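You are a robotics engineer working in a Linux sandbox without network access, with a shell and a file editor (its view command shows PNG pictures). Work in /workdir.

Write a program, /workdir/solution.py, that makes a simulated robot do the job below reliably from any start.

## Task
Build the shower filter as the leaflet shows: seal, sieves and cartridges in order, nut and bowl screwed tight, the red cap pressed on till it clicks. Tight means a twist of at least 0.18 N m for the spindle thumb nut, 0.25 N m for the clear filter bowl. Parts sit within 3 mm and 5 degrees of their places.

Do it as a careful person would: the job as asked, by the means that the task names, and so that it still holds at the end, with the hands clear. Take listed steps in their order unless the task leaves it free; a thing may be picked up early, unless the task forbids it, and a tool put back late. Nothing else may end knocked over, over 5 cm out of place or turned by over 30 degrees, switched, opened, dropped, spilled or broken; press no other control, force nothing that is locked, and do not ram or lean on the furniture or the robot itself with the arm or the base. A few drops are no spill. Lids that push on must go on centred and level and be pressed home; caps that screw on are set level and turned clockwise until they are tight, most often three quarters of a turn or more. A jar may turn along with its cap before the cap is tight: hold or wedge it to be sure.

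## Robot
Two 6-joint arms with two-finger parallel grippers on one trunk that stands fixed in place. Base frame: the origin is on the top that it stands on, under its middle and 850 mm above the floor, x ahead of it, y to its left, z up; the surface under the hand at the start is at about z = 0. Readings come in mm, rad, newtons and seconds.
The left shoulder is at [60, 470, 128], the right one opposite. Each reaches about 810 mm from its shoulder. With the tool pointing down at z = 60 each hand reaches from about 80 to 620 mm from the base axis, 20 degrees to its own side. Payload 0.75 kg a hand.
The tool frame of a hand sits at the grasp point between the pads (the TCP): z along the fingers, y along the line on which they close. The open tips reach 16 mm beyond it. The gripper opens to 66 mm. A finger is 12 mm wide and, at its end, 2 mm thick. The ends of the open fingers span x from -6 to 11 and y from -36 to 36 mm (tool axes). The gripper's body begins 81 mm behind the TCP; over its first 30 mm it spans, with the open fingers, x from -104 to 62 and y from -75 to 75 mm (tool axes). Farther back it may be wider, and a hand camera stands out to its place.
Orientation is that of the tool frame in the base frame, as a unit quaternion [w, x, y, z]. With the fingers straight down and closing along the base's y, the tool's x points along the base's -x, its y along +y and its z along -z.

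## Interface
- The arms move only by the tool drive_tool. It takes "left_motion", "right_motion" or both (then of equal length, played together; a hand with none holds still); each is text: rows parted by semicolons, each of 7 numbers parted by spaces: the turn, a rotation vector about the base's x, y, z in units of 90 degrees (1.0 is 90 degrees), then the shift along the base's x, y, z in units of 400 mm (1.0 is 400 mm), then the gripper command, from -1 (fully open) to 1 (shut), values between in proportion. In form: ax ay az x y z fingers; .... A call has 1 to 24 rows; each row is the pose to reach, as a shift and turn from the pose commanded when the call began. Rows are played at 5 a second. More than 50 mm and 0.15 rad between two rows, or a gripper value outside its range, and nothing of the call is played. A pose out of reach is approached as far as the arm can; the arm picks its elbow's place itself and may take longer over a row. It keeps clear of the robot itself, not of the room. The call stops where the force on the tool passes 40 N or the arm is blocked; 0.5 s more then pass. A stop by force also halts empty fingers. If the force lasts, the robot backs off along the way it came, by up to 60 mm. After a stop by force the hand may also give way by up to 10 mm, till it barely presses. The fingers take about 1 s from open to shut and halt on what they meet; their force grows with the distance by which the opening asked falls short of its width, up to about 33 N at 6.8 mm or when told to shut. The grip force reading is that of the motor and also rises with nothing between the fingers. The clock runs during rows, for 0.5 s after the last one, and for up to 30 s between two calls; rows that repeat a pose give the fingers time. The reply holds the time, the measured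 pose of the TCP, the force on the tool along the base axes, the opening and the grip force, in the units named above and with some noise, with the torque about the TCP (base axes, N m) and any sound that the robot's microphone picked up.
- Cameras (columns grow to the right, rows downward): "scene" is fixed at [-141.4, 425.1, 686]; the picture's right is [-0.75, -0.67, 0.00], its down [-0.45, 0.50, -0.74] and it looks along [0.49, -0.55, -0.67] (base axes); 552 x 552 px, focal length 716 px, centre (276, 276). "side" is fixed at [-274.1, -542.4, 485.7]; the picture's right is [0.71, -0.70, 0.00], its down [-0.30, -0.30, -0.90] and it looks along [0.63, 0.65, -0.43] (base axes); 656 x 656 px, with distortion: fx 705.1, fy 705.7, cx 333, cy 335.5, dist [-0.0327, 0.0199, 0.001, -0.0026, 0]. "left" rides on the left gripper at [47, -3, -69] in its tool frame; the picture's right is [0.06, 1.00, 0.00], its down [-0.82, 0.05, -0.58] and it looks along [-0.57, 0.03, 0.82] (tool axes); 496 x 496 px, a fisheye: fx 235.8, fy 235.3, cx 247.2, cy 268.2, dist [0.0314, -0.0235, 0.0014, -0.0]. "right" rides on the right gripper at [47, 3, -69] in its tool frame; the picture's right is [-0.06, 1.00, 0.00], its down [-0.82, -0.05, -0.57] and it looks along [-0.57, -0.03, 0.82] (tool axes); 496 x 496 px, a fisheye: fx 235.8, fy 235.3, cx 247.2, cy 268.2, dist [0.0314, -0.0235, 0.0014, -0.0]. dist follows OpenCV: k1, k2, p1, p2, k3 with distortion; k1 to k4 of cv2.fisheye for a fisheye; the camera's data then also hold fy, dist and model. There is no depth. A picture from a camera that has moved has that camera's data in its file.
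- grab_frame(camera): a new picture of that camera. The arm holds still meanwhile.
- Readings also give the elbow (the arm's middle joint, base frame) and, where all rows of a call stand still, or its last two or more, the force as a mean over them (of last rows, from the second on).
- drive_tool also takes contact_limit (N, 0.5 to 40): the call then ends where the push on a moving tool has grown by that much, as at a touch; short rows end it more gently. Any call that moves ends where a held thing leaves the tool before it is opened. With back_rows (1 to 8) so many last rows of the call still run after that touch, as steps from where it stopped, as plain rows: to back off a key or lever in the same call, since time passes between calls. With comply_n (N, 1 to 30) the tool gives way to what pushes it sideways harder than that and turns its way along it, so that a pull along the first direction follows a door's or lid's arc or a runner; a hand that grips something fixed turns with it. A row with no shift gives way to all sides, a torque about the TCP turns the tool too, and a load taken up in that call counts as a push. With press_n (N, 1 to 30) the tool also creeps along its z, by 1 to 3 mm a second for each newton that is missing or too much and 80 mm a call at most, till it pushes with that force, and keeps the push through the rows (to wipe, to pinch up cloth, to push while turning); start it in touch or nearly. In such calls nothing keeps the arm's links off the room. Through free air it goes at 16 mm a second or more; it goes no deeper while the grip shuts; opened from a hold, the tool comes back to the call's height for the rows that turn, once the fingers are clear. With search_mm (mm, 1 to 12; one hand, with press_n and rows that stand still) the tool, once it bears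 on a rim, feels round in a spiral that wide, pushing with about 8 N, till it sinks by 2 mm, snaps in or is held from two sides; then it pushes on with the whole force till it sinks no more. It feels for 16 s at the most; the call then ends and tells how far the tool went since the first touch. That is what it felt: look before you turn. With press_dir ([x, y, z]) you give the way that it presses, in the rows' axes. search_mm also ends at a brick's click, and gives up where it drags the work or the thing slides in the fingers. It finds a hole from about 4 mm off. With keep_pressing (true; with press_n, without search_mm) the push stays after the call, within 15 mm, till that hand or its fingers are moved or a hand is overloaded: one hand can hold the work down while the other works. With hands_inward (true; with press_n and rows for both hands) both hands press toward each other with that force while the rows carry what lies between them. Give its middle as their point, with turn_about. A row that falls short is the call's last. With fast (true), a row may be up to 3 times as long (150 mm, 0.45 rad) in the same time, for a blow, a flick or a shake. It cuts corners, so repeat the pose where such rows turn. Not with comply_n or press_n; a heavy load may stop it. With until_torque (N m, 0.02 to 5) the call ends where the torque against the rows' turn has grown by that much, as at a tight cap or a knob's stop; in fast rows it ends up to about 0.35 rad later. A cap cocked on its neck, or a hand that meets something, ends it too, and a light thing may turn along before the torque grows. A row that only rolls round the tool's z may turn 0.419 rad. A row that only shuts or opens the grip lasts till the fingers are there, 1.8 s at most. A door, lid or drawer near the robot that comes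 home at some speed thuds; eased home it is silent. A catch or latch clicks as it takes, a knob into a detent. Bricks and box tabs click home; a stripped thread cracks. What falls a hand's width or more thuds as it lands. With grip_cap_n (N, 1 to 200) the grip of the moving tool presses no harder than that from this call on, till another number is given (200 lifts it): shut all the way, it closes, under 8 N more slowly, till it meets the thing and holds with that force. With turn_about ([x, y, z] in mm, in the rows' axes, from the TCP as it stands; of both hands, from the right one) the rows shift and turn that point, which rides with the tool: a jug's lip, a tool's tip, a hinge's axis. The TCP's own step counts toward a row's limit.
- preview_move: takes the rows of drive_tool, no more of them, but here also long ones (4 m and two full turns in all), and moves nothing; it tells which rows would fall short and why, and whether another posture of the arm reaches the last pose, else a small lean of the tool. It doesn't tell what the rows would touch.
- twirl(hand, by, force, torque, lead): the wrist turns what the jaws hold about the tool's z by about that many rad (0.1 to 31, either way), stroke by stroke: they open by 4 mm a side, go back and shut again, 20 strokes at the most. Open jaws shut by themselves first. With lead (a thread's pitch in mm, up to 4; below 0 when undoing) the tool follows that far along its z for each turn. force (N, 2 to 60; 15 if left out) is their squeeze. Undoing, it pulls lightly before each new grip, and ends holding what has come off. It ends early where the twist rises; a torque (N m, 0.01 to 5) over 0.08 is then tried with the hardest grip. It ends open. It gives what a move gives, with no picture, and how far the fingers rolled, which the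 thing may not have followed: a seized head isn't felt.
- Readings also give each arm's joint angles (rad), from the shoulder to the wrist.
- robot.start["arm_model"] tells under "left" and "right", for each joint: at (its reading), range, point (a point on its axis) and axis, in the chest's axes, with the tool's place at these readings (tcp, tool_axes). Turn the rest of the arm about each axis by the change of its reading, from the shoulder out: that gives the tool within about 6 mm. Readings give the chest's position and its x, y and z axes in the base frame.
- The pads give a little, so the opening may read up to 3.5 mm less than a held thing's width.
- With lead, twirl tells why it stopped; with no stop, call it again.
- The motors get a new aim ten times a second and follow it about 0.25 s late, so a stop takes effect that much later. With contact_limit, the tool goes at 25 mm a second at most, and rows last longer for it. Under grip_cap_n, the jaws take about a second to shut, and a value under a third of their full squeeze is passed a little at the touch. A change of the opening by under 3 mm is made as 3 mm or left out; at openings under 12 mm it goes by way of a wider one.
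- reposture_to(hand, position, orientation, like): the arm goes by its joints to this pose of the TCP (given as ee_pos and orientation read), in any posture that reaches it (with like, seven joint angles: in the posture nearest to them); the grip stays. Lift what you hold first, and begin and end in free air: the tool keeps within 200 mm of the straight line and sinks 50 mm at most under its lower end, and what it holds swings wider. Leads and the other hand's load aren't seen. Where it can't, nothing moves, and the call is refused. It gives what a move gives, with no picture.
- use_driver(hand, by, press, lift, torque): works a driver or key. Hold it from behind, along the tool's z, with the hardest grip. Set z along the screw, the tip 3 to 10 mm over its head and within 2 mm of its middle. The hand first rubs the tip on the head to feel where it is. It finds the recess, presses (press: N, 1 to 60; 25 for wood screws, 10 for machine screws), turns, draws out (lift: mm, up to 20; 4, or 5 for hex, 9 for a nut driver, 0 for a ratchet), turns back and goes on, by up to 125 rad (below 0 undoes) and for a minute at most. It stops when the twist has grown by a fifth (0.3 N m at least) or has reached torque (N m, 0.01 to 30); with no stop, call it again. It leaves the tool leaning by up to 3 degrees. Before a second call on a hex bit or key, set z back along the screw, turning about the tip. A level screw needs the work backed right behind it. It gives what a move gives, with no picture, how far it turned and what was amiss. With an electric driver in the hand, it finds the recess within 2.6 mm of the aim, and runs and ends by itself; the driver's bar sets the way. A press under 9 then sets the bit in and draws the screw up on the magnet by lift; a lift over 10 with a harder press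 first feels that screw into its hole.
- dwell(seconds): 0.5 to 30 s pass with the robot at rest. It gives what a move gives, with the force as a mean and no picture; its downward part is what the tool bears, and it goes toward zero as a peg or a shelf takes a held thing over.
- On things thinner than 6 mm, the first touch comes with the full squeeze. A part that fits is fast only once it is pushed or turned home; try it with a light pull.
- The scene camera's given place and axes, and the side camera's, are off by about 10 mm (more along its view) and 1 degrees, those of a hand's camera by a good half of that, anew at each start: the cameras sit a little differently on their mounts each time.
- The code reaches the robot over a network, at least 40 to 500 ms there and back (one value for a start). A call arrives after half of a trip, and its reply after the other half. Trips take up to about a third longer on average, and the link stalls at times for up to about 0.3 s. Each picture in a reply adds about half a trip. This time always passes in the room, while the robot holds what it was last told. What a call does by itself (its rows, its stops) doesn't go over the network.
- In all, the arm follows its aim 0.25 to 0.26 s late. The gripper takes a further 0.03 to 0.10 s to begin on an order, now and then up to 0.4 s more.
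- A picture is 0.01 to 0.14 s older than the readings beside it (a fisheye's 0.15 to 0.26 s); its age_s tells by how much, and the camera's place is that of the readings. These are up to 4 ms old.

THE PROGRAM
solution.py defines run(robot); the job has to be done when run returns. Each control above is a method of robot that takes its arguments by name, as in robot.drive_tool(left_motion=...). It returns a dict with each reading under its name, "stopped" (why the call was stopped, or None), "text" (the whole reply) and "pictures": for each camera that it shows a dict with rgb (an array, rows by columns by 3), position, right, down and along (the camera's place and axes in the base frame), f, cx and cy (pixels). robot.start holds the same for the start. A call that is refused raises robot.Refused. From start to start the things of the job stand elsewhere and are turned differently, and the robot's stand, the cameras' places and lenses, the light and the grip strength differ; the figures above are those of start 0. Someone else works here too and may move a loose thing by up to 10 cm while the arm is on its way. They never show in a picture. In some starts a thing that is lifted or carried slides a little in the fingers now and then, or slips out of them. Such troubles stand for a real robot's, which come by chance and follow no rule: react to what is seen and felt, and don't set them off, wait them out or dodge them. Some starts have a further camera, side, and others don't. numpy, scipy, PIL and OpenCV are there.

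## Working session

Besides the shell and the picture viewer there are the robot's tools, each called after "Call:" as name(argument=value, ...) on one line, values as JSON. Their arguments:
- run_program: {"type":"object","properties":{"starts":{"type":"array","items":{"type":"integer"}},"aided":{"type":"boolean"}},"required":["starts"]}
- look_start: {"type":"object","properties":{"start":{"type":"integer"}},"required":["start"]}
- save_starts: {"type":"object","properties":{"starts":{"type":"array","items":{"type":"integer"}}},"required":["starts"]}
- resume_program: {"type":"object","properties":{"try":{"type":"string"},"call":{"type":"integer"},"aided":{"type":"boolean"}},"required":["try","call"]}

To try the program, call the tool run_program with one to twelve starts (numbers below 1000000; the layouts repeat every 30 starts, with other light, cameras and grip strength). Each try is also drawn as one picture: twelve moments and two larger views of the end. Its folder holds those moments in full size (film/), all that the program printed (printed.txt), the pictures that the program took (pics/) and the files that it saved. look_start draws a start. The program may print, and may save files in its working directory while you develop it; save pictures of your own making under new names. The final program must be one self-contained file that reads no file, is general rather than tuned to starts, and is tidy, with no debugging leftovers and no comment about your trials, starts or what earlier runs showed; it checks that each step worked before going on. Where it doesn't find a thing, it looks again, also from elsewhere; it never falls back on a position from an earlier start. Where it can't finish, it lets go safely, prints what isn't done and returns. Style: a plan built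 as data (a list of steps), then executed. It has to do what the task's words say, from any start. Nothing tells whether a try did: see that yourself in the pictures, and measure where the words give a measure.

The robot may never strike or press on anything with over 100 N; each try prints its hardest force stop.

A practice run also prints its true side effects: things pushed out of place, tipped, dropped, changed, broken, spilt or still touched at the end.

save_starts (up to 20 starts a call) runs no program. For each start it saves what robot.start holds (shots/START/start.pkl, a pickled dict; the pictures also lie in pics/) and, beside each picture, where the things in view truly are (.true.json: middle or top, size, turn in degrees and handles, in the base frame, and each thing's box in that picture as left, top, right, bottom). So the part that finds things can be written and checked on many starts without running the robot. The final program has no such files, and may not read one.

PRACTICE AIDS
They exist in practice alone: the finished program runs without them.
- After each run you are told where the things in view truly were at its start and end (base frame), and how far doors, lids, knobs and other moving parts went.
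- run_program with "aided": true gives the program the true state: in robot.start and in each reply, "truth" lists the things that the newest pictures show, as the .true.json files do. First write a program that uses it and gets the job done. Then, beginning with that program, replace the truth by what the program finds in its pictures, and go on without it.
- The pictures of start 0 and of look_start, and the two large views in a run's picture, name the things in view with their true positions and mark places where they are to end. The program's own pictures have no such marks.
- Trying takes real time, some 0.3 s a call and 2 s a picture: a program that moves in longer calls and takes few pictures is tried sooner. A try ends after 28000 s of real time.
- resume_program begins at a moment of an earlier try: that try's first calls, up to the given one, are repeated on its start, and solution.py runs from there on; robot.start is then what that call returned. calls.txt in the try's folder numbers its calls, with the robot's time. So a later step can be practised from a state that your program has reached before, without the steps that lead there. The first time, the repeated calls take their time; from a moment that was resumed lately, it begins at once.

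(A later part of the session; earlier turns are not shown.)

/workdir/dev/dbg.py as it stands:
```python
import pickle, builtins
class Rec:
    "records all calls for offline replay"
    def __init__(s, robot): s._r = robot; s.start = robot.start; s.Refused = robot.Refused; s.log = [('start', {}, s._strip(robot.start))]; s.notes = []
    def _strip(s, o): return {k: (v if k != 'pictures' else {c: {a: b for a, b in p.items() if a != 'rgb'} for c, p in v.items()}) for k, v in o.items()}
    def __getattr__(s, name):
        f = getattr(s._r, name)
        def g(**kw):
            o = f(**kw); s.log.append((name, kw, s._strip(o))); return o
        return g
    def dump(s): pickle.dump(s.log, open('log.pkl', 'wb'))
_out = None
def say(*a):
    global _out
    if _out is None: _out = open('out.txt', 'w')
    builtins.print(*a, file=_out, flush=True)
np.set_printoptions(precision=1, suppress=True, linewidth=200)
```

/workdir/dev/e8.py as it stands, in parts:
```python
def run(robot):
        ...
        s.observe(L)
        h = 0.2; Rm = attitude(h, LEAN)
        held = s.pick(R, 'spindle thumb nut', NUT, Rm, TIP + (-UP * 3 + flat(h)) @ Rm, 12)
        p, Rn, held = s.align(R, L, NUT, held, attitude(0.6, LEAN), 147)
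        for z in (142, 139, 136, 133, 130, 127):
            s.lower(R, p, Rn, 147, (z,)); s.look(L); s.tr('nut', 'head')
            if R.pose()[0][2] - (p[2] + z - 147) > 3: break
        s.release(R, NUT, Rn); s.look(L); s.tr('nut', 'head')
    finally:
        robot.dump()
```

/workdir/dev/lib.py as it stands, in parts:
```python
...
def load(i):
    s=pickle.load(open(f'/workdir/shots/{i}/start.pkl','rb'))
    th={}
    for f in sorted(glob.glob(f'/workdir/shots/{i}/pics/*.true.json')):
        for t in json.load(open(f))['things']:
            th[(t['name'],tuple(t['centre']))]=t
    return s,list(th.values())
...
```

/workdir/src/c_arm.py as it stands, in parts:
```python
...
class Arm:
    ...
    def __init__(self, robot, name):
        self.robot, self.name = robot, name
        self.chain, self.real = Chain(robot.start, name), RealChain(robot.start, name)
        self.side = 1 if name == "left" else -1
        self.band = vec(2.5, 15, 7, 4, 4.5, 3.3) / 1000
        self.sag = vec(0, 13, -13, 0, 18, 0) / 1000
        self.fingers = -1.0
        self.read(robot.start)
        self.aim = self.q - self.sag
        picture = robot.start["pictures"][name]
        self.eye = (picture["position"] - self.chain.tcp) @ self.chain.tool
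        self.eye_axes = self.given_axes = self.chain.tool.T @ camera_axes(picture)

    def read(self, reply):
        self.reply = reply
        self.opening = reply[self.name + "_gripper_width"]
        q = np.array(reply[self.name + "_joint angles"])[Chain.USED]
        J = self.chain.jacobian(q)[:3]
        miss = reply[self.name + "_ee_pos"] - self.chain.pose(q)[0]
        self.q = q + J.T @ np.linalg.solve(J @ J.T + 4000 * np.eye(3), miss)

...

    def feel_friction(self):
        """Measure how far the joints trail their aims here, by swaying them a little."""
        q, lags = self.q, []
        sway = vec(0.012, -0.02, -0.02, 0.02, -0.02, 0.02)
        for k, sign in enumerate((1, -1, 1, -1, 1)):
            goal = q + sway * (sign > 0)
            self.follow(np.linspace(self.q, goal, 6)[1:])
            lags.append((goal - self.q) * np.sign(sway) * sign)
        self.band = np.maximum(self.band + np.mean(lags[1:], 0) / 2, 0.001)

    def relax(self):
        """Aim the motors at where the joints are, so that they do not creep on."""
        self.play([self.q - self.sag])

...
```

```bash
cd /workdir && cat dev/off.py dev/lib.py dev/mp.py
```

```text
import sys; sys.path.insert(0,'/workdir/dev')
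import lib, glob, pickle, json
from lib import load, mont, save, plot
for f in sorted(glob.glob('/workdir/src/*.py')): exec(compile(open(f).read(),f,'exec'))
np.set_printoptions(precision=2,suppress=True,linewidth=220)
class Fake:
    def __init__(s,start): s.start=start
def overlay(v,W,k=1,col=(255,0,255),im=None,dots=False):
    if im is None: im=cv2.resize(v.raw,None,fx=k,fy=k,interpolation=cv2.INTER_CUBIC)
    for w in W:
        uv=np.round(((v.pixels(w)+0.5)*k-0.5)*16).astype(np.int32)
        if dots:
            for p in uv: cv2.circle(im,tuple(int(x) for x in p),12,col,-1,cv2.LINE_AA,4)
        else: cv2.polylines(im,[uv],False,col,1,cv2.LINE_AA,4)
    return im
def replay(d):
    "returns start, arms, list of (hand, view, index in log), log"
    L=pickle.load(open(d+'/log.pkl','rb')); st=L[0][2]
    for c in st['pictures']: st['pictures'][c]['rgb']=cv2.imread(f'{d}/pics/000_{c}.png')[:,:,::-1].copy()
    fs=iter(sorted((f for f in glob.glob(d+'/pics/*.png') if '/000_' not in f),key=lambda f:int(f.split('/')[-1].split('_')[0])))
    A={h:Arm(Fake(st),h) for h in HANDS}; V=[]
    for h in HANDS: find_mount(A[h].view(st['pictures'][h]))
    for i,(n,kw,o) in enumerate(L[1:],1):
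        if 'left_ee_pos' in o:
            for a in A.values(): a.read(o)
        for c,p in o.get('pictures',{}).items():
            f=next(fs); assert f.endswith(c+'.png'); p['rgb']=cv2.imread(f)[:,:,::-1].copy()
            if c in A: v=A[c].view(p); v.call=i; v.truth=o.get('truth'); V.append(v)
    return st,A,V,L
def survey(d,n=10,upto=None):
    st,A,V,L=replay(d)
    for a in A.values(): a.read(st)
    V0=[A[h].view(st['pictures'][h]) for h in HANDS]
    for v in V0: v.q=v.arm.chain.zero.copy(); v.opening=st[v.arm.name+'_gripper_width']; v.update()
    S=Survey(A.values(),[find_tray(v,v.arm.side) for v in V0]); S.add(V0+V[:n],(30,20,12,6,3,2))
    for v in V[n:upto]: v.update(); S.add([v])
    for v in V: v.update()
    N={t['name']:np.array(t['centre']) for t in st['truth']} if 'truth' in st else None
    tomap=None
    if N:
        a,b=N['cartridge tray'],N['filter parts tray']; c,e=at_height(S.trays[0],6),at_height(S.trays[1],6)
        Rz=turn(UP*(np.arctan2(*(c-e)[1::-1])-np.arctan2(*(a-b)[1::-1]))); tomap=lambda p: Rz@(np.array(p)-(a+b)/2)+(c+e)/2
    return st,A,V,L,S,tomap
def upright(v,c,half,z0,z1,k=6,grid=10):
    "picture on the vertical plane through c facing the camera"
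    n=unit(np.cross(at_height(c,0)-at_height(v.eye,0),UP))
    X,Z=np.meshgrid(np.arange(-half*k,half*k)/k,np.arange(z1*k,z0*k,-1)/k)
    uv=v.pixels(at_height(c,0)+X[...,None]*n+Z[...,None]*UP).astype(np.float32)
    im=cv2.remap(v.raw,uv[...,0],uv[...,1],cv2.INTER_CUBIC)
    def to(P):
        m=np.cross(UP,n); d=P-v.eye; Q=v.eye+d*((at_height(c,0)-v.eye)@m/(d@m))[...,None]
        return np.stack([((Q-at_height(c,0))@n+half)*k,(z1-Q[...,2])*k],-1)
    if grid:
        for z in range(int(np.ceil(z0/grid))*grid,z1,grid):
            y=int((z1-z)*k); im[y-1:y,:12]=(255,0,255); cv2.putText(im,str(z),(14,y+4),0,.4,(255,0,255))
        for x in range(-(half//grid)*grid,half,grid): im[-10:,int((x+half)*k)]=(255,0,255)
    return im,to
def lines(im,to,W,col=(0,255,0)):
    for w in W: cv2.polylines(im,[np.round(to(w)*16).astype(np.int32)],False,col,1,cv2.LINE_AA,4)
    return im
def dims(items,shape,iters=4):
    "items: list of (views, foot); fit xy of each and every line's radius and height"
    import copy; sh=copy.deepcopy(shape); sh.rims=[list(r) for r in sh.rims]; sh.walls=[list(w) for w in sh.walls]
    nl=len(sh.rims)+len(sh.walls); n=2*nl+2*len(items); feet=[f.copy() for _,f in items]
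    for reach in (3,2,2,1.5,1.5,1.5):
        H=np.eye(n)*.5; b=np.zeros(n); st=[[] for _ in range(nl)]
        for i,(vs,_) in enumerate(items):
            for v in vs:
                P,Tn,ln=sh.outline(feet[i],UP,v.eye); uv=v.pixels(P); seen=v.in_field(uv)&~v.hidden(uv)
                pl,sc,_=v.edges(P,Tn,reach,colour_step); m,g=v.misses(P,pl); w=seen*sc**2/(sc**2+400)*cauchy(m,reach/3)/.5
                J=np.zeros((len(P),n)); r=np.arange(len(P)); J[r,2*ln]=(g*unit((P-feet[i])*[1,1,0])).sum(1); J[r,2*ln+1]=g[:,2]; J[:,2*nl+2*i:2*nl+2*i+2]=g[:,:2]
                H+=J.T*w@J; b+=J.T@(w*m)
                for k in range(nl): st[k]+=list(((sc>6)&(abs(m)<.8))[seen&(ln==k)])
        d=-np.linalg.solve(H,b)
        for k,r in enumerate(sh.rims): r[0]+=d[2*k]; r[1]+=d[2*k+1]
        for k,r in enumerate(sh.walls,len(sh.rims)): r[0]+=d[2*k]
        for i in range(len(items)): feet[i][:2]+=d[2*nl+2*i:2*nl+2*i+2]
    print(' rims',np.array(sh.rims).round(2).tolist(),'walls',np.array(sh.walls).round(2).tolist(),'agree',[round(float(np.mean(s)),2) if s else None for s in st])
    return sh,feet
import pickle, json, glob, numpy as np, cv2
def load(i):
    s=pickle.load(open(f'/workdir/shots/{i}/start.pkl','rb'))
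    th={}
    for f in sorted(glob.glob(f'/workdir/shots/{i}/pics/*.true.json')):
        for t in json.load(open(f))['things']:
            th[(t['name'],tuple(t['centre']))]=t
    return s,list(th.values())
def loadpic(path):
    c=json.load(open(path.replace('.png','.json')))
    for k in ('position','right','down','along','dist'):
        if k in c: c[k]=np.array(c[k],float)
    c['rgb']=cv2.imread(path)[:,:,::-1].copy()
    return c
def project(c,P):
    P=np.asarray(P,float)
    d=P-c['position']
    x=d@c['right'];y=d@c['down'];z=d@c['along']
    fx=c['f'];fy=c.get('fy',fx)
    m=c.get('model')
    if m=='fisheye':
        r=np.hypot(x,y)+1e-12; t=np.arctan2(r,z);k=c['dist'];t2=t*t
        td=t*(1+t2*(k[0]+t2*(k[1]+t2*(k[2]+t2*k[3]))))
        u=x/r*td;v=y/r*td
    else:
        u=x/z;v=y/z
        if 'dist' in c:
            k1,k2,p1,p2,k3=c['dist'];r2=u*u+v*v;g=1+r2*(k1+r2*(k2+r2*k3))
            u,v=u*g+2*p1*u*v+p2*(r2+2*u*u),v*g+p1*(r2+2*v*v)+2*p2*u*v
    return np.stack([u*fx+c['cx'],v*fy+c['cy']],-1)
def rect(c,o,ex,ey,w,h,interp=cv2.INTER_CUBIC):
    X,Y=np.meshgrid(np.arange(w),np.arange(h))
    P=np.array(o)+X[...,None]*np.array(ex)+Y[...,None]*np.array(ey)
    uv=project(c,P).astype(np.float32)
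    return cv2.remap(c['rgb'],uv[...,0],uv[...,1],interp)
def mont(ims,cols):
    ims=list(ims)
    while len(ims)%cols: ims.append(np.zeros_like(ims[0]))
    return np.vstack([np.hstack(ims[i:i+cols]) for i in range(0,len(ims),cols)])
def save(name,rgb): cv2.imwrite('/workdir/v/'+name+'.png',np.ascontiguousarray(rgb[:,:,::-1]))
def circ(c,r,z,n=48):
    a=np.linspace(0,2*np.pi,n+1); return np.stack([c[0]+r*np.cos(a),c[1]+r*np.sin(a),z+0*a],1)
def wires(th):
    W=[]
    for t in th:
        c=t['centre'];s=t['size'];z0,z1=t['foot_top_z'];n=t['name']
        if 'tray' in n:
            a=np.radians(t['yaw']);u=np.array([np.cos(a),np.sin(a),0]);v=np.array([-u[1],u[0],0])
            k=[(1,1),(1,-1),(-1,-1),(-1,1),(1,1)]
            P=[np.array([c[0],c[1],12])+u*s[0]/2*i+v*s[1]/2*j for i,j in k]
            W.append(np.vstack([np.linspace(P[i],P[i+1],20) for i in range(4)]))
        elif 'head' in n:
            W+= [circ(c,31,32),circ(c,21,46),circ(c,4,142)]
        elif 'bowl' in n: W+=[circ(c,27,4),circ(c,5,134)]
        elif 'leaflet' in n: pass
        else: W.append(circ(c,s[0]/2,z1))
    return W
def draw(c,W,k=1,col=(255,0,255),im=None):
    if im is None: im=cv2.resize(c['rgb'],None,fx=k,fy=k,interpolation=cv2.INTER_CUBIC)
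    for w in W:
        uv=(project(c,w)+0.5)*k-0.5
        cv2.polylines(im,[np.round(uv*16).astype(np.int32)],False,col,1,cv2.LINE_AA,4)
    return im
def plot(series,name,w=900,h=380,cols=2):
    "series: list of (title,[(x,y),...])"
    ims=[]
    for title,cs in series:
        im=np.full((h,w,3),255,np.uint8); X=np.concatenate([np.asarray(c[0],float) for c in cs]);Y=np.concatenate([np.asarray(c[1],float) for c in cs])
        x0,x1,y0,y1=X.min(),X.max()+1e-9,Y.min(),Y.max()+1e-9
        fx=lambda x:50+(np.asarray(x)-x0)/(x1-x0)*(w-70); fy=lambda y:h-25-(np.asarray(y)-y0)/(y1-y0)*(h-50)
        for t in np.linspace(0,1,6):
            y=y0+t*(y1-y0);x=x0+t*(x1-x0)
            cv2.line(im,(50,int(fy(y))),(w-20,int(fy(y))),(225,225,225));cv2.putText(im,'%.3g'%y,(0,int(fy(y))+4),0,.4,(0,0,0))
            cv2.putText(im,'%.3g'%x,(int(fx(x))-15,h-6),0,.4,(0,0,0))
        for k,c in enumerate(cs):
            col=[(220,0,0),(0,150,0),(0,0,220),(200,120,0),(150,0,150),(0,150,150)][k%6]; p=np.stack([fx(c[0]),fy(c[1])],1).astype(np.int32)
            cv2.polylines(im,[p],False,col,1,cv2.LINE_AA)
            for q in p: cv2.circle(im,tuple(int(v) for v in q),2,col,-1)
        cv2.putText(im,title,(60,15),0,.5,(0,0,0)); ims.append(im)
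    save(name,mont(ims,cols))
import sys,glob,cv2,numpy as np
# usage: mp.py out cols size files...
out,cols,size=sys.argv[1],int(sys.argv[2]),int(sys.argv[3])
ims=[]
for f in sys.argv[4:]:
    im=cv2.imread(f); im=cv2.resize(im,(size,int(size*im.shape[0]/im.shape[1])),interpolation=cv2.INTER_CUBIC if size>im.shape[1] else cv2.INTER_AREA)
    cv2.putText(im,f.split('/')[-1][:-4],(5,20),0,0.6,(0,255,255),1); ims.append(im)
h=max(i.shape[0] for i in ims); ims=[np.pad(i,((0,h-i.shape[0]),(0,0),(0,0))) for i in ims]
while len(ims)%cols: ims.append(np.zeros_like(ims[0]))
cv2.imwrite('/workdir/v/'+out+'.png',np.vstack([np.hstack(ims[i:i+cols]) for i in range(0,len(ims),cols)]))
```

View /workdir/start0/pics/000_scene.png

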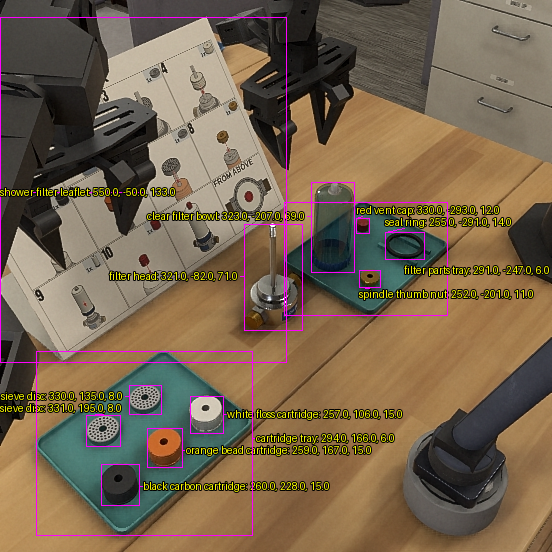

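```bash
cd /workdir && ls runs runs/014* | head -60; python3 dev/mp.py a 3 496 shots/0/pics/000_left.png shots/0/pics/000_right.png shots/0/pics/000_side.png shots/11/pics/000_left.png shots/11/pics/000_right.png shots/11/pics/000_scene.png
```

```text
runs:
003_start0
004_start0
004_start1
004_start2
005_start1
006_start1
007_start1
008_start1
008_start4
008_start7
009_start0
009_start7
010_start3
011_start3
012_start3
013_start5
014_start5
015_start3
015_start5
015_start8

runs/014_start5:
calls.txt
film
film.png
log.pkl
out.txt
pics
printed.txt
solution.py
```

View /workdir/v/a.png

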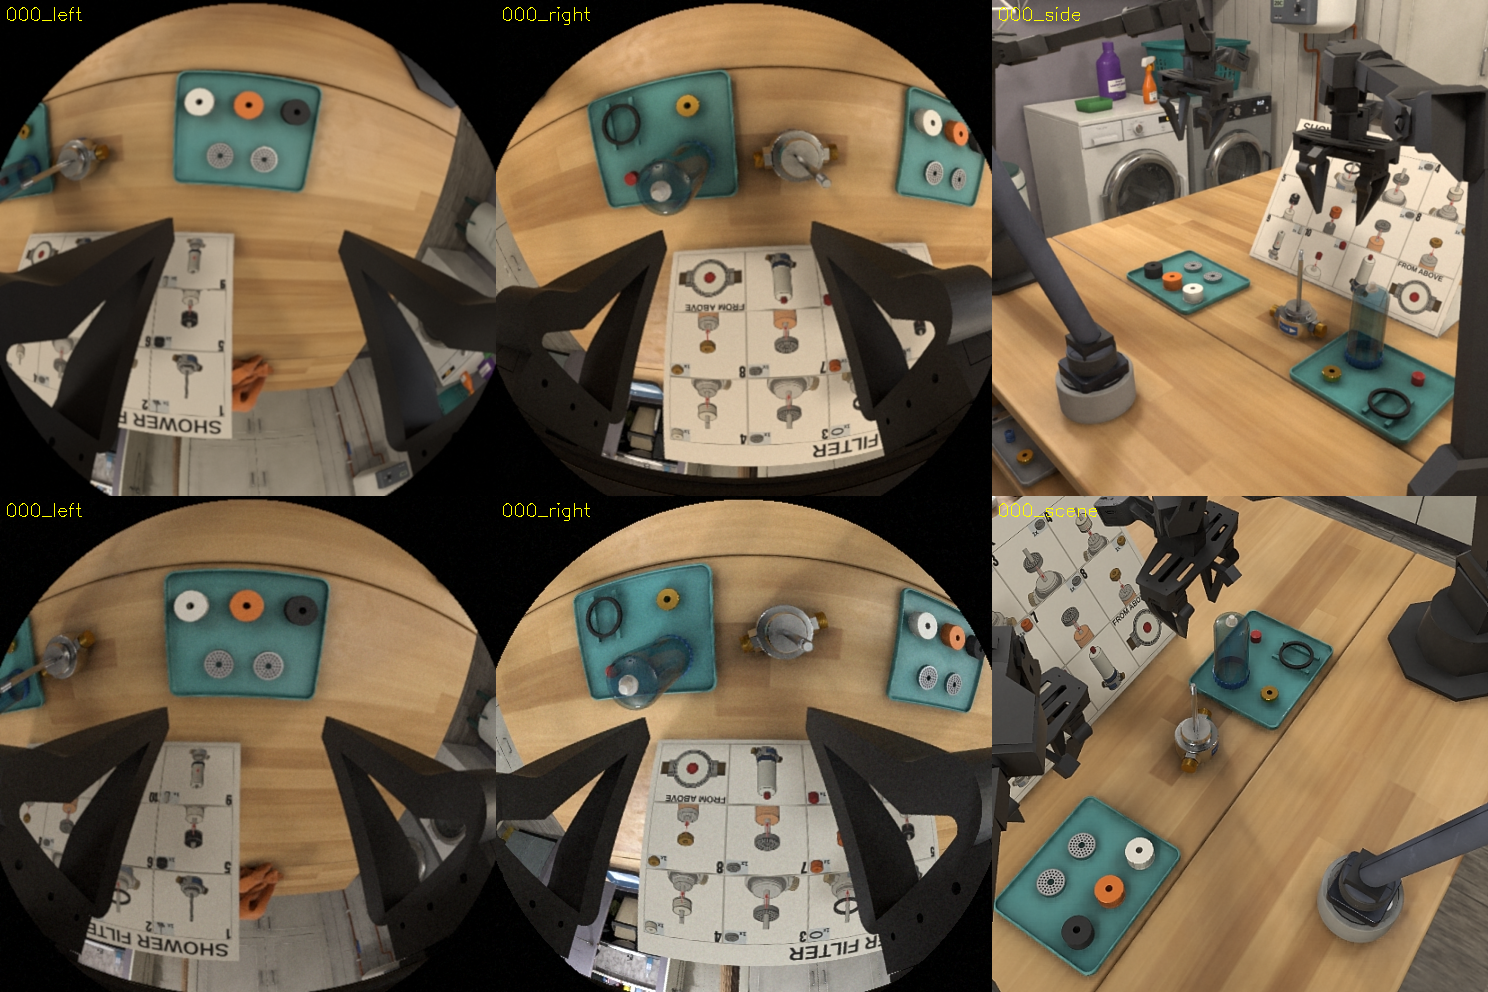

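```bash
cd /workdir && sed -i 's/vec(2.5, 15, 7, 4, 4.5, 3.3)/vec(2.5, 19, 2.5, 2.5, 5.5, 3)/' src/c_arm.py && python3 - <<'E'
import re
s=open('src/c_arm.py').read()
a=s.index('    def feel_friction'); b=s.index('    def relax')
open('src/c_arm.py','w').write(s[:a]+s[b:])
E
grep -n feel_friction dev/x*.py dev/e8.py
cat >> dev/dbg.py <<'E'

class _P(pickle.Pickler):
    def persistent_id(s, o):
        if isinstance(o, Rec): return 'robot'
        if isinstance(o, np.ndarray) and o.size > 200000: return 'big'
    def reducer_override(s, o):
        if isinstance(o, type) and globals().get(o.__name__) is o: return (eval, (o.__name__,))
        return NotImplemented
def checkpoint(obj, robot, name):
    with open('ck_%s.pkl' % name, 'wb') as f: _P(f).dump(obj)
    say('CHECKPOINT', name, len(robot.log) - 1)
def restore(path, robot):
    class U(pickle.Unpickler):
        def persistent_load(s, pid): return robot if pid == 'robot' else None
        def find_class(s, m, n):
            if n == 'eval': return lambda k: globals()[k]
            return super().find_class(m, n)
    return U(open(path, 'rb')).load()
E
sed -e "s/^    finally:/        checkpoint(s, robot, 'nut')\n    finally:/" dev/e8.py > dev/e11.py
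./mk dev/x0.py dev/x1.py dev/e11.py; tail -30 runs/012_start3/out.txt | cut -c1-200; head -5 runs/012_start3/calls.txt | cut -c1-200
```

```text
mount 0.9838709677419355 [ 44.7  -4.  -67.2]
mount 0.967741935483871 [ 54.6   3.3 -65.1]
trays [[ 305.3  159.7    1.6]
 [ 305.2 -256.4    1.6]] [175, 162, 189, 130, 226, 124, 165, 201, 139, 222, 159, 121]
  43 down [-0.3  0.8  0.1] F [-0.8  0.6  3.1] M [ -9.   1. -12.] w 65.9 0.1 None []
  46 w [ 0.1  0.  -0.4] F [1.3 0.5 1.7] M [-4.  3. -3.] w 56.9 0.0 None []
   truth seal ring [266.0, -301.0, 14.0] [55.0, 55.0, 5.0] [11.0, 16.0] yaw -90.0 tilt 0
  49 w [-0.7 -1.2 -2.2] F [-0.8  0.7  0.4] M [-4. -6.  0.] w 54.7 0.0 None []
   truth seal ring [265.0, -301.0, 14.0] [55.0, 55.0, 5.0] [11.0, 16.0] yaw -90.0 tilt 0
  52 w [-1.6 -1.  -3.1] F [ 0.  -0.5 -0.6] M [5. 1. 6.] w 50.0 0.7 None []
   truth seal ring [265.0, -301.0, 14.0] [55.0, 55.0, 5.0] [11.0, 16.0] yaw -90.0 tilt 0
  55 up [ 1.5 -0.6 15.5] F [ 0.9 -1.2 -3.1] M [6. 1. 9.] w 49.7 0.1 None []
   truth seal ring [267.0, -301.0, 14.0] [55.0, 55.0, 5.0] [11.0, 16.0] yaw -90.0 tilt 0
  58 up [-1.   0.1 59.2] F [-0.8  0.  -4. ] M [10. -1. 10.] w 49.7 0.0 None []
   truth seal ring [267.0, -301.0, 14.0] [55.0, 55.0, 5.0] [11.0, 16.0] yaw -90.0 tilt 0
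  61 up [  2.3   0.6 162.5] F [ 0.6  0.4 -4.4] M [ 7. -8.  9.] w 49.7 0.0 None []
   truth seal ring [267.0, -301.0, 14.0] [55.0, 55.0, 5.0] [11.0, 16.0] yaw -90.0 tilt 0
  64 w [  2.2   1.4 163.9] F [ 0.9  1.6 -1.1] M [-9.  3. -9.] w 45.7 0.1 None []
   truth seal ring [267.0, -301.0, 14.0] [55.0, 55.0, 5.0] [11.0, 16.0] yaw -90.0 tilt 0
1 3.4 s drive_tool
2 5.8 s drive_tool
3 7.3 s dwell
4 7.7 s grab_frame
5 11.3 s drive_tool
```

Call:
run_program(starts=[3], aided=true)

```text
start 3: the program crashed; ended at 798 s after 400 calls; force stops 0; side effects: none; picture: runs/016_start3/film.png
truly, at the start (base frame, mm): filter head middle [279.0, -63.0, 71.0], turned -94.0 degrees; seal ring middle [266.0, -301.0, 14.0], turned -90.0 degrees; sieve disc middle [337.0, 190.0, 8.0], turned -90.0 degrees; sieve disc middle [337.0, 130.0, 8.0], turned -90.0 degrees; white floss cartridge middle [265.0, 99.0, 15.0], turned -90.0 degrees; black carbon cartridge middle [265.0, 221.0, 15.0], turned -90.0 degrees; orange bead cartridge middle [265.0, 160.0, 15.0], turned -90.0 degrees; spindle thumb nut middle [261.0, -211.0, 11.0], turned -90.0 degrees; clear filter bowl middle [333.0, -216.0, 69.0], turned -90.0 degrees; red vent cap middle [341.0, -301.0, 12.0], turned -90.0 degrees; cartridge tray middle [300.0, 160.0, 6.0], turned -90.0 degrees; shower filter leaflet middle [550.0, -50.0, 133.0], turned -90.0 degrees; filter parts tray middle [301.0, -256.0, 6.0], turned -90.0 degrees
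truly, at the end (base frame, mm): 
Traceback (most recent call last):
  File "solution.py", line 768, in run
    checkpoint(s, robot, 'nut')
    ~~~~~~~~~~^^^^^^^^^^^^^^^^^
  File "solution.py", line 634, in checkpoint
    with open('ck_%s.pkl' % name, 'wb') as f: _P(f).dump(obj)
                                              ~~~~~~~~~~^^^^^
AttributeError: Can't get local object 'calibrate.<locals>.<lambda>'
```

View /workdir/runs/016_start3/film.png

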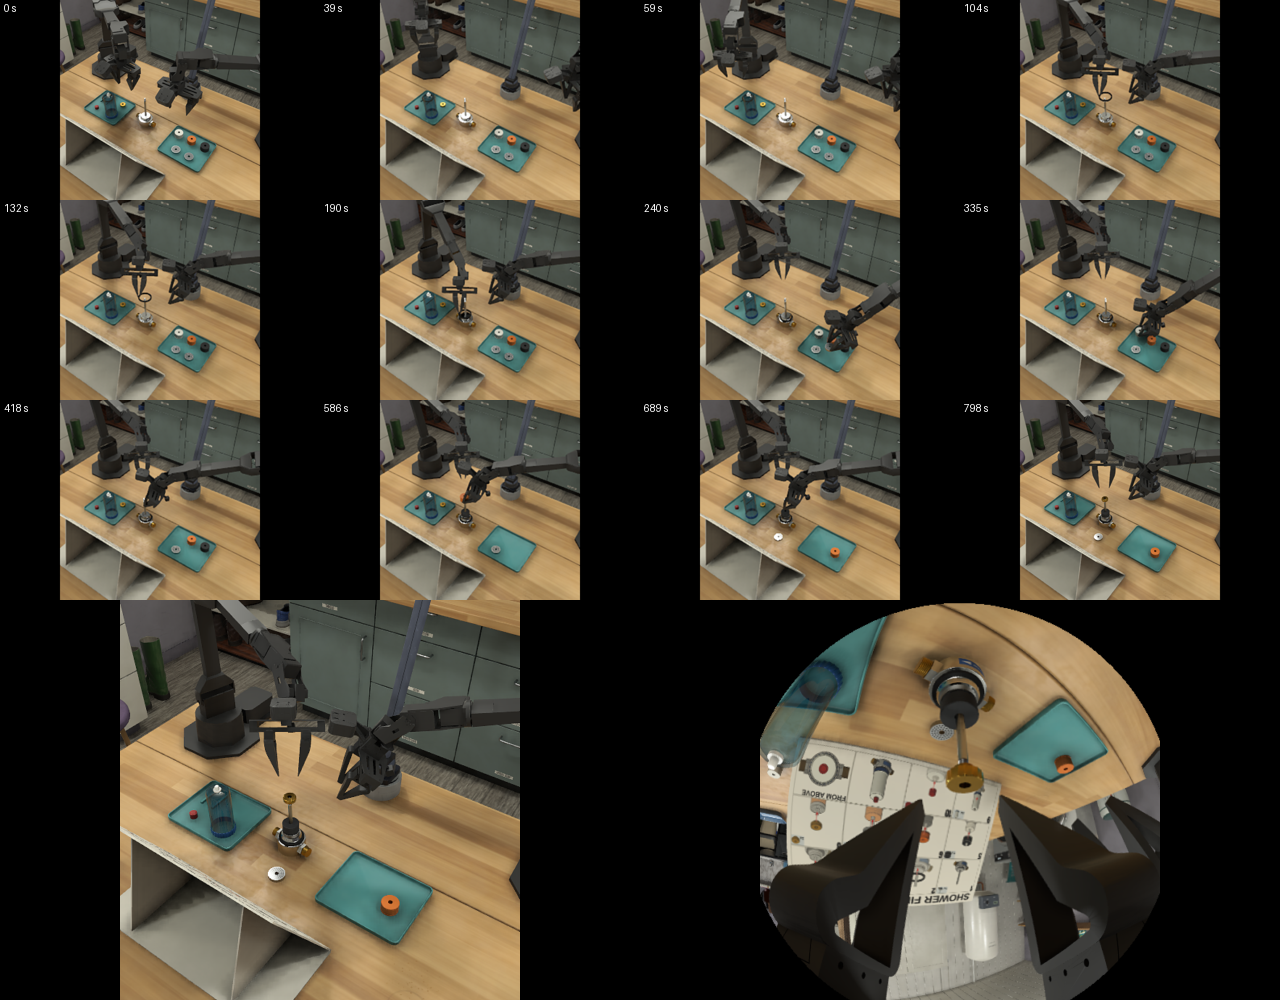

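```bash
cd /workdir && sed -n '/found sieve disc /,/found sieve disc2/p' runs/016_start3/out.txt | cut -c1-170; ls runs/016_start3/pics | grep png | tr '\n' ' '
```

```text
found sieve disc [-0.4  0.6  0.7] 0.9629629629629629
  115 pre [ 0.6 -0.7  8.8] F [0.7 0.5 2.7] M [12. 14.  2.] w 47.9 0.1 None []
  116 down [-0.4  0.   0.1] F [ 1.2 -0.8  3.1] M [14.  8. -1.] w 47.9 0.0 None []
  118 shut [-0.9  0.6 -0.4] F [ 2.9 -2.2  0.4] M [ 5. 15.  2.] w 35.3 10.7 None []
  120 lifted [-0.9  0.7 59.5] F [-0.1  0.  -3.8] M [-6. -9.  2.] w 35.3 10.9 None []
   truth sieve disc [338.0, 189.0, 69.0] [36.0, 36.0, 8.0] [64.0, 73.0] yaw -89.0 tilt 1
   truth sieve disc2 [337.0, 130.0, 8.0] [36.0, 36.0, 8.0] [4.0, 12.0] yaw -90.0 tilt 0
  in hand [ 8.2 -0.1 17.8] change [ 0.7 -0.1 -0.4] [-0.1 -0.3  0.1] 0.86
  head moved [-1.1  0.6  0.3] 0.48
  in hand [ 7.3 -0.  19.6] change [-0.8  0.1  1.8] [ 1.4 -1.3 -0.9] 0.54
  off [ 1.5 -1.9  6.2] tilt [-1.7  0.9 57.3] slack [0. 0. 0.]
  head moved [ 0.2 -0.2  0.4] 0.47
  in hand [ 7.3 -0.1 19.6] change [-0. -0. -0.] [ 0.2 -0.1 -0.1] 0.65
  off [-0.5  0.7 -0.8] tilt [ 0.1  0.  57.3] slack [0. 0. 0.]
  head moved [-0.1  0.1  0.5] 0.49
  in hand [ 7.2 -0.1 19.8] change [-0.1 -0.   0.3] [ 0.4  0.1 -0.3] 0.65
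  off [-0.1 -0.3  0.1] tilt [-0.1  0.5 57.3] slack [0. 0. 0.]
  145 z=139 [-0.5 -0.5 -0.9] F [ 1.5 -1.4  2.4] M [14.  3.  1.] w 35.3 11.1 None []
  146 z=130 [-0.2 -0.2  0.6] F [ 1.3 -1.8  1.9] M [10.  1.  0.] w 35.3 10.4 None []
  147 z=110 [0.1 0.  2.4] F [ 1.9 -2.8  2.3] M [ 9.  5. -2.] w 35.3 10.4 None []
  148 z=90 [-0.7  1.8  0.3] F [ 1.  -3.6  1.8] M [ 8.  3. -3.] w 35.3 10.4 None []
  149 z=71 [-0.3  0.9 -2. ] F [-0.8 -0.7  1.3] M [13.  5. -3.] w 35.3 10.2 None []
  150 z=51 [0.  0.4 0.3] F [ 0.6 -0.9  1.9] M [14. 12. -2.] w 35.3 10.4 None []
  151 z=46 [-0.1 -0.2 -0.3] F [0.2 0.2 3.3] M [16.  6.  0.] w 35.3 10.6 None []
  153 open [280.8 -57.2  64.7] F [ 1.3 -2.8  1.1] M [11.  6. -4.] w 48.2 0.0 None []
   truth filter head [278.0, -60.0, 71.0] [100.0, 62.0, 142.0] [0.0, 142.0] yaw -94.0 tilt 0
   truth sieve disc [278.0, -61.0, 48.0] [36.0, 36.0, 8.0] [44.0, 52.0] yaw -111.0 tilt 0
   truth sieve disc2 [337.0, 130.0, 8.0] [36.0, 36.0, 8.0] [4.0, 12.0] yaw -90.0 tilt 0
found white floss cartridge [-0.1 -0.2  0.3] 0.7844827586206896
  164 pre [ 0.3 -0.6  9.3] F [ 1.1 -0.6  3.1] M [ 9.  9. -2.] w 48.2 0.1 None []
  165 down [-0.4 -0.   0.7] F [-0.7 -0.5  1.8] M [13.  9.  0.] w 48.2 0.0 None []
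  167 shut [1.  0.6 0.6] F [ 0.5 -2.1 -0.1] M [12.  9.  2.] w 33.8 9.6 None []
  169 lifted [ 0.5  0.2 59.2] F [ 0.8 -0.5 -3.7] M [-9. -5.  3.] w 33.8 9.5 None []
   truth white floss cartridge [266.0, 98.0, 75.0] [36.0, 36.0, 22.0] [64.0, 86.0] yaw -89.0 tilt 0
  in hand [ 8.9 -0.1 17.9] change [-0.1 -0.1 -0.4] [ 1.1 -0.  -0.8] 0.76
  head moved [2.7 3.8 0.1] 0.44
  in hand [ 9.2 -0.4 17.3] change [ 0.3 -0.3 -0.6] [ 0.2  0.6 -0.1] 0.57
  off [-1.8 -2.5  7.1] tilt [ 0.4  0.5 57.3] slack [0. 0. 0.]
  head moved [-0.1 -0.2  0.2] 0.39
  in hand [ 9.2 -0.1 17.5] change [-0.   0.3  0.1] [-0.1 -0.7  0. ] 0.59
  off [-1.   0.5 -2.4] tilt [-0.5 -0.4 57.3] slack [0. 0. 0.]
  head moved [0.1 0.1 0.3] 0.38
  in hand [ 9.2 -0.2 17.5] change [ 0.  -0.1  0.1] [-0.1  0.6  0. ] 0.6
  off [-0.8 -1.6 -0.2] tilt [ 0.8  0.4 57.3] slack [0. 0. 0.]
  head moved [-0.1 -0.1  0.3] 0.39
  in hand [ 9.2 -0.3 17.6] change [-0.  -0.1  0.1] [-0.  0.  0.] 0.58
  off [-0.6 -0.1 -0.3] tilt [-0.1  0.3 57.3] slack [0. 0. 0.]
  206 z=139 [-0.4 -1.3  4.5] F [-1.1 -1.9  9.6] M [7. 7. 3.] w 32.8 10.2 None []
  207 z=130 [ 0.2 -2.3  8.5] F [ 2.  -5.3 11.8] M [7. 7. 5.] w 32.8 10.1 None []
  208 z=112 [ -3.    3.1 -11.4] F [ 0.1 -0.3  1.7] M [6. 3. 1.] w 20.2 0.1 stopped in row 7 (left hand): the held thing left the tool; the commanded pose is now the measu
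  209 z=94 [-1.3 -2.2  3.8] F [-2.1  1.9  9.5] M [14.  8.  0.] w 7.9 11.5 None []
  210 z=77 [-0.8 -2.  11.4] F [-1.6 -0.7 11.3] M [13. 14. -2.] w 7.9 11.5 None []
  211 z=59 [ 1.  -0.3 -0.5] F [ 0.4 -1.1 11.6] M [ 9.  8. -1.] w 7.9 11.0 None []
  212 z=54 [ 1.1  0.3 -0.7] F [ 1.1 -1.5 10.6] M [ 4. 12.  2.] w 7.9 11.0 None []
  214 open [285.9 -56.1  72.3] F [-0.4 -0.2 -0.4] M [ 1. -2.  1.] w 47.9 0.0 None []
found black carbon cartridge [-0.5 -0.1 -0.4] 0.9482758620689655
  222 pre [0.8 0.  8. ] F [ 0.2 -0.8  2. ] M [13. 14. -3.] w 47.9 0.1 None []
  223 down [-1.   0.8  0.6] F [0.8 0.3 1.2] M [ 6.  4. -1.] w 47.9 0.0 None []
  225 shut [-1.2  1.5  0.1] F [ 0.7 -1.1  0.4] M [-7. -3.  2.] w 35.3 9.9 None []
  227 lifted [ 2.7  0.3 60.5] F [ 0.2 -0.5 -4.3] M [-10. -11.   0.] w 35.3 10.4 None []
  in hand [ 6.8  0.1 19. ] change [-0.4  0.1  0. ] [ 0.6 -0.7 -0.4] 0.82
  head moved [ 2. -2.  0.] 0.41
  in hand [ 6.9  0.1 19. ] change [ 0.1  0.  -0. ] [-0.2 -0.3  0.2] 0.64
  off [-0.8  1.9  7.4] tilt [-0.1 -0.4 57.3] slack [0. 0. 0.]
  head moved [0.1 0.2 0.1] 0.38
  in hand [ 6.8  0.  19.1] change [-0.1 -0.   0.1] [ 0.2  0.2 -0.2] 0.53
  off [ 0.1 -0.8  0.6] tilt [ 0.1  0.5 57.3] slack [0. 0. 0.]
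  248 z=139 [-0.4 -0.3 -1.2] F [ 0.2 -1.1  1.8] M [13.  1. -2.] w 35.3 10.7 None []
  249 z=130 [ 0.3 -0.  -0.9] F [-0.4 -0.4  1.7] M [16.  9.  1.] w 35.3 10.6 None []
  250 z=114 [0.2 0.3 1.9] F [ 1.4 -1.   2.5] M [16.  7.  0.] w 35.3 10.3 None []
  251 z=97 [-0.2  0.5 -0.2] F [ 0.9 -0.9  2.1] M [12.  9.  0.] w 35.3 10.5 None []
  252 z=81 [-0.1  0.2 -1.3] F [0.1 0.2 1.5] M [13.  8.  1.] w 35.3 11.4 None []
  253 z=76 [ 0.2 -0.6  1.5] F [0.7 0.  0.9] M [8. 7. 4.] w 35.3 10.4 None []
  255 open [286.9 -55.1  96.3] F [-0.9  1.7 -0.5] M [-11.  -7.  -3.] w 48.2 0.1 None []
found orange bead cartridge [-0.6 -0.  -0.1] 0.9568965517241379
  266 pre [-0.1  0.1  7.9] F [ 0.6 -0.6  3.6] M [10. 10.  2.] w 48.2 0.1 None []
  267 down [-0.3  0.5  0.1] F [-2.   0.5 -0.3] M [ -3. -10.  -1.] w 48.2 0.1 None []
  269 shut [-1.6  0.5 -0.5] F [ 0.6 -1.9 -1. ] M [14.  9. -5.] w 34.6 10.2 None []
  271 lifted [ 0.7 -0.1 57.7] F [ 0.8  0.  -4.3] M [-13.  -7.   2.] w 34.6 10.3 None []
  in hand [ 7.4  0.3 17.3] change [ 0.2  0.3 -0.9] [-1.2 -0.8  0.8] 0.63
  head moved [ 3.9  3.3 -0.1] 0.33
  in hand [ 7.5 -0.2 17.8] change [ 0.1 -0.5  0.6] [-1.   1.5  0.7] 0.43
  off [-5.  -4.8  7.5] tilt [ 1.9 -0.3 57.3] slack [0. 0. 0.]
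  head moved [-0.2 -0.  -0.1] 0.33
  in hand [ 7.6 -0.  17.8] change [0.1 0.2 0. ] [-0.2 -0.9  0.2] 0.56
  off [ 0.2 -0.  -0.1] tilt [-0.6 -0.6 57.3] slack [0. 0. 0.]
  289 z=139 [ 0.4 -1.6  3.7] F [ 0.  -0.5  7.9] M [15.  6.  0.] w 34.6 10.6 None []
  290 z=130 [-0.1 -0.4  7.5] F [ 0.8 -1.  12.2] M [9. 7. 0.] w 32.8 9.7 None []
  291 z=116 [-1.7  3.1 -7. ] F [-0.1 -0.7  0.9] M [4. 2. 1.] w 27.4 10.8 stopped in row 7 (left hand): the held thing left the tool; the commanded pose is now the measure
  292 z=103 [ 0.2 -0.8  7. ] F [-1.9  3.8  8.1] M [ 3.  6. -4.] w 27.4 10.9 None []
  293 z=98 [ 1.8 -1.   1.7] F [-0.9  1.6  8.5] M [-16.  -1.   1.] w 25.6 9.9 None []
  295 open [291.2 -52.9 117.5] F [ 0.5  0.  -1.2] M [-5. -1. -2.] w 48.2 0.1 None []
found sieve disc2 [-0.1  0.5  0.8] 0.8055555555555556
000_left.png 000_right.png 000_scene.png 000_side.png 005_left.png 009_left.png 013_left.png 018_left.png 022_left.png 027_right.png 032_right.png 036_right.png 039_right.png 043_right.png 050_right.png 064_right.png 071_right.png 073_left.png 082_right.png 084_left.png 093_right.png 096_left.png 099_right.png 102_left.png 110_right.png 112_left.png 123_right.png 125_left.png 130_left.png 135_right.png 140_left.png 152_left.png 160_left.png 162_right.png 169_left.png 171_right.png 174_left.png 176_right.png 190_left.png 193_left.png 207_left.png 216_left.png 218_right.png 226_left.png 228_right.png 236_left.png 238_right.png 242_left.png 244_right.png 257_left.png 261_left.png 270_left.png 279_left.png 281_right.png 288_left.png 290_right.png 301_left.png 305_left.png 317_left.png 326_left.png 328_right.png 331_left.png 333_right.png 344_left.png 347_left.png 357_left.png 365_left.png 367_right.png 375_left.png 377_right.png 381_left.png 383_right.png 393_left.png 397_right.png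 411_right.png 419_right.png 421_left.png 426_right.png 429_left.png 432_left.png 435_left.png 438_left.png 441_left.png 444_left.png 449_right.png 451_left.png 
```

```bash
cd /workdir && python3 dev/mp.py a 2 760 runs/016_start3/pics/{216_left,218_right,236_left,238_right}.png
```

```text
(no output)
```

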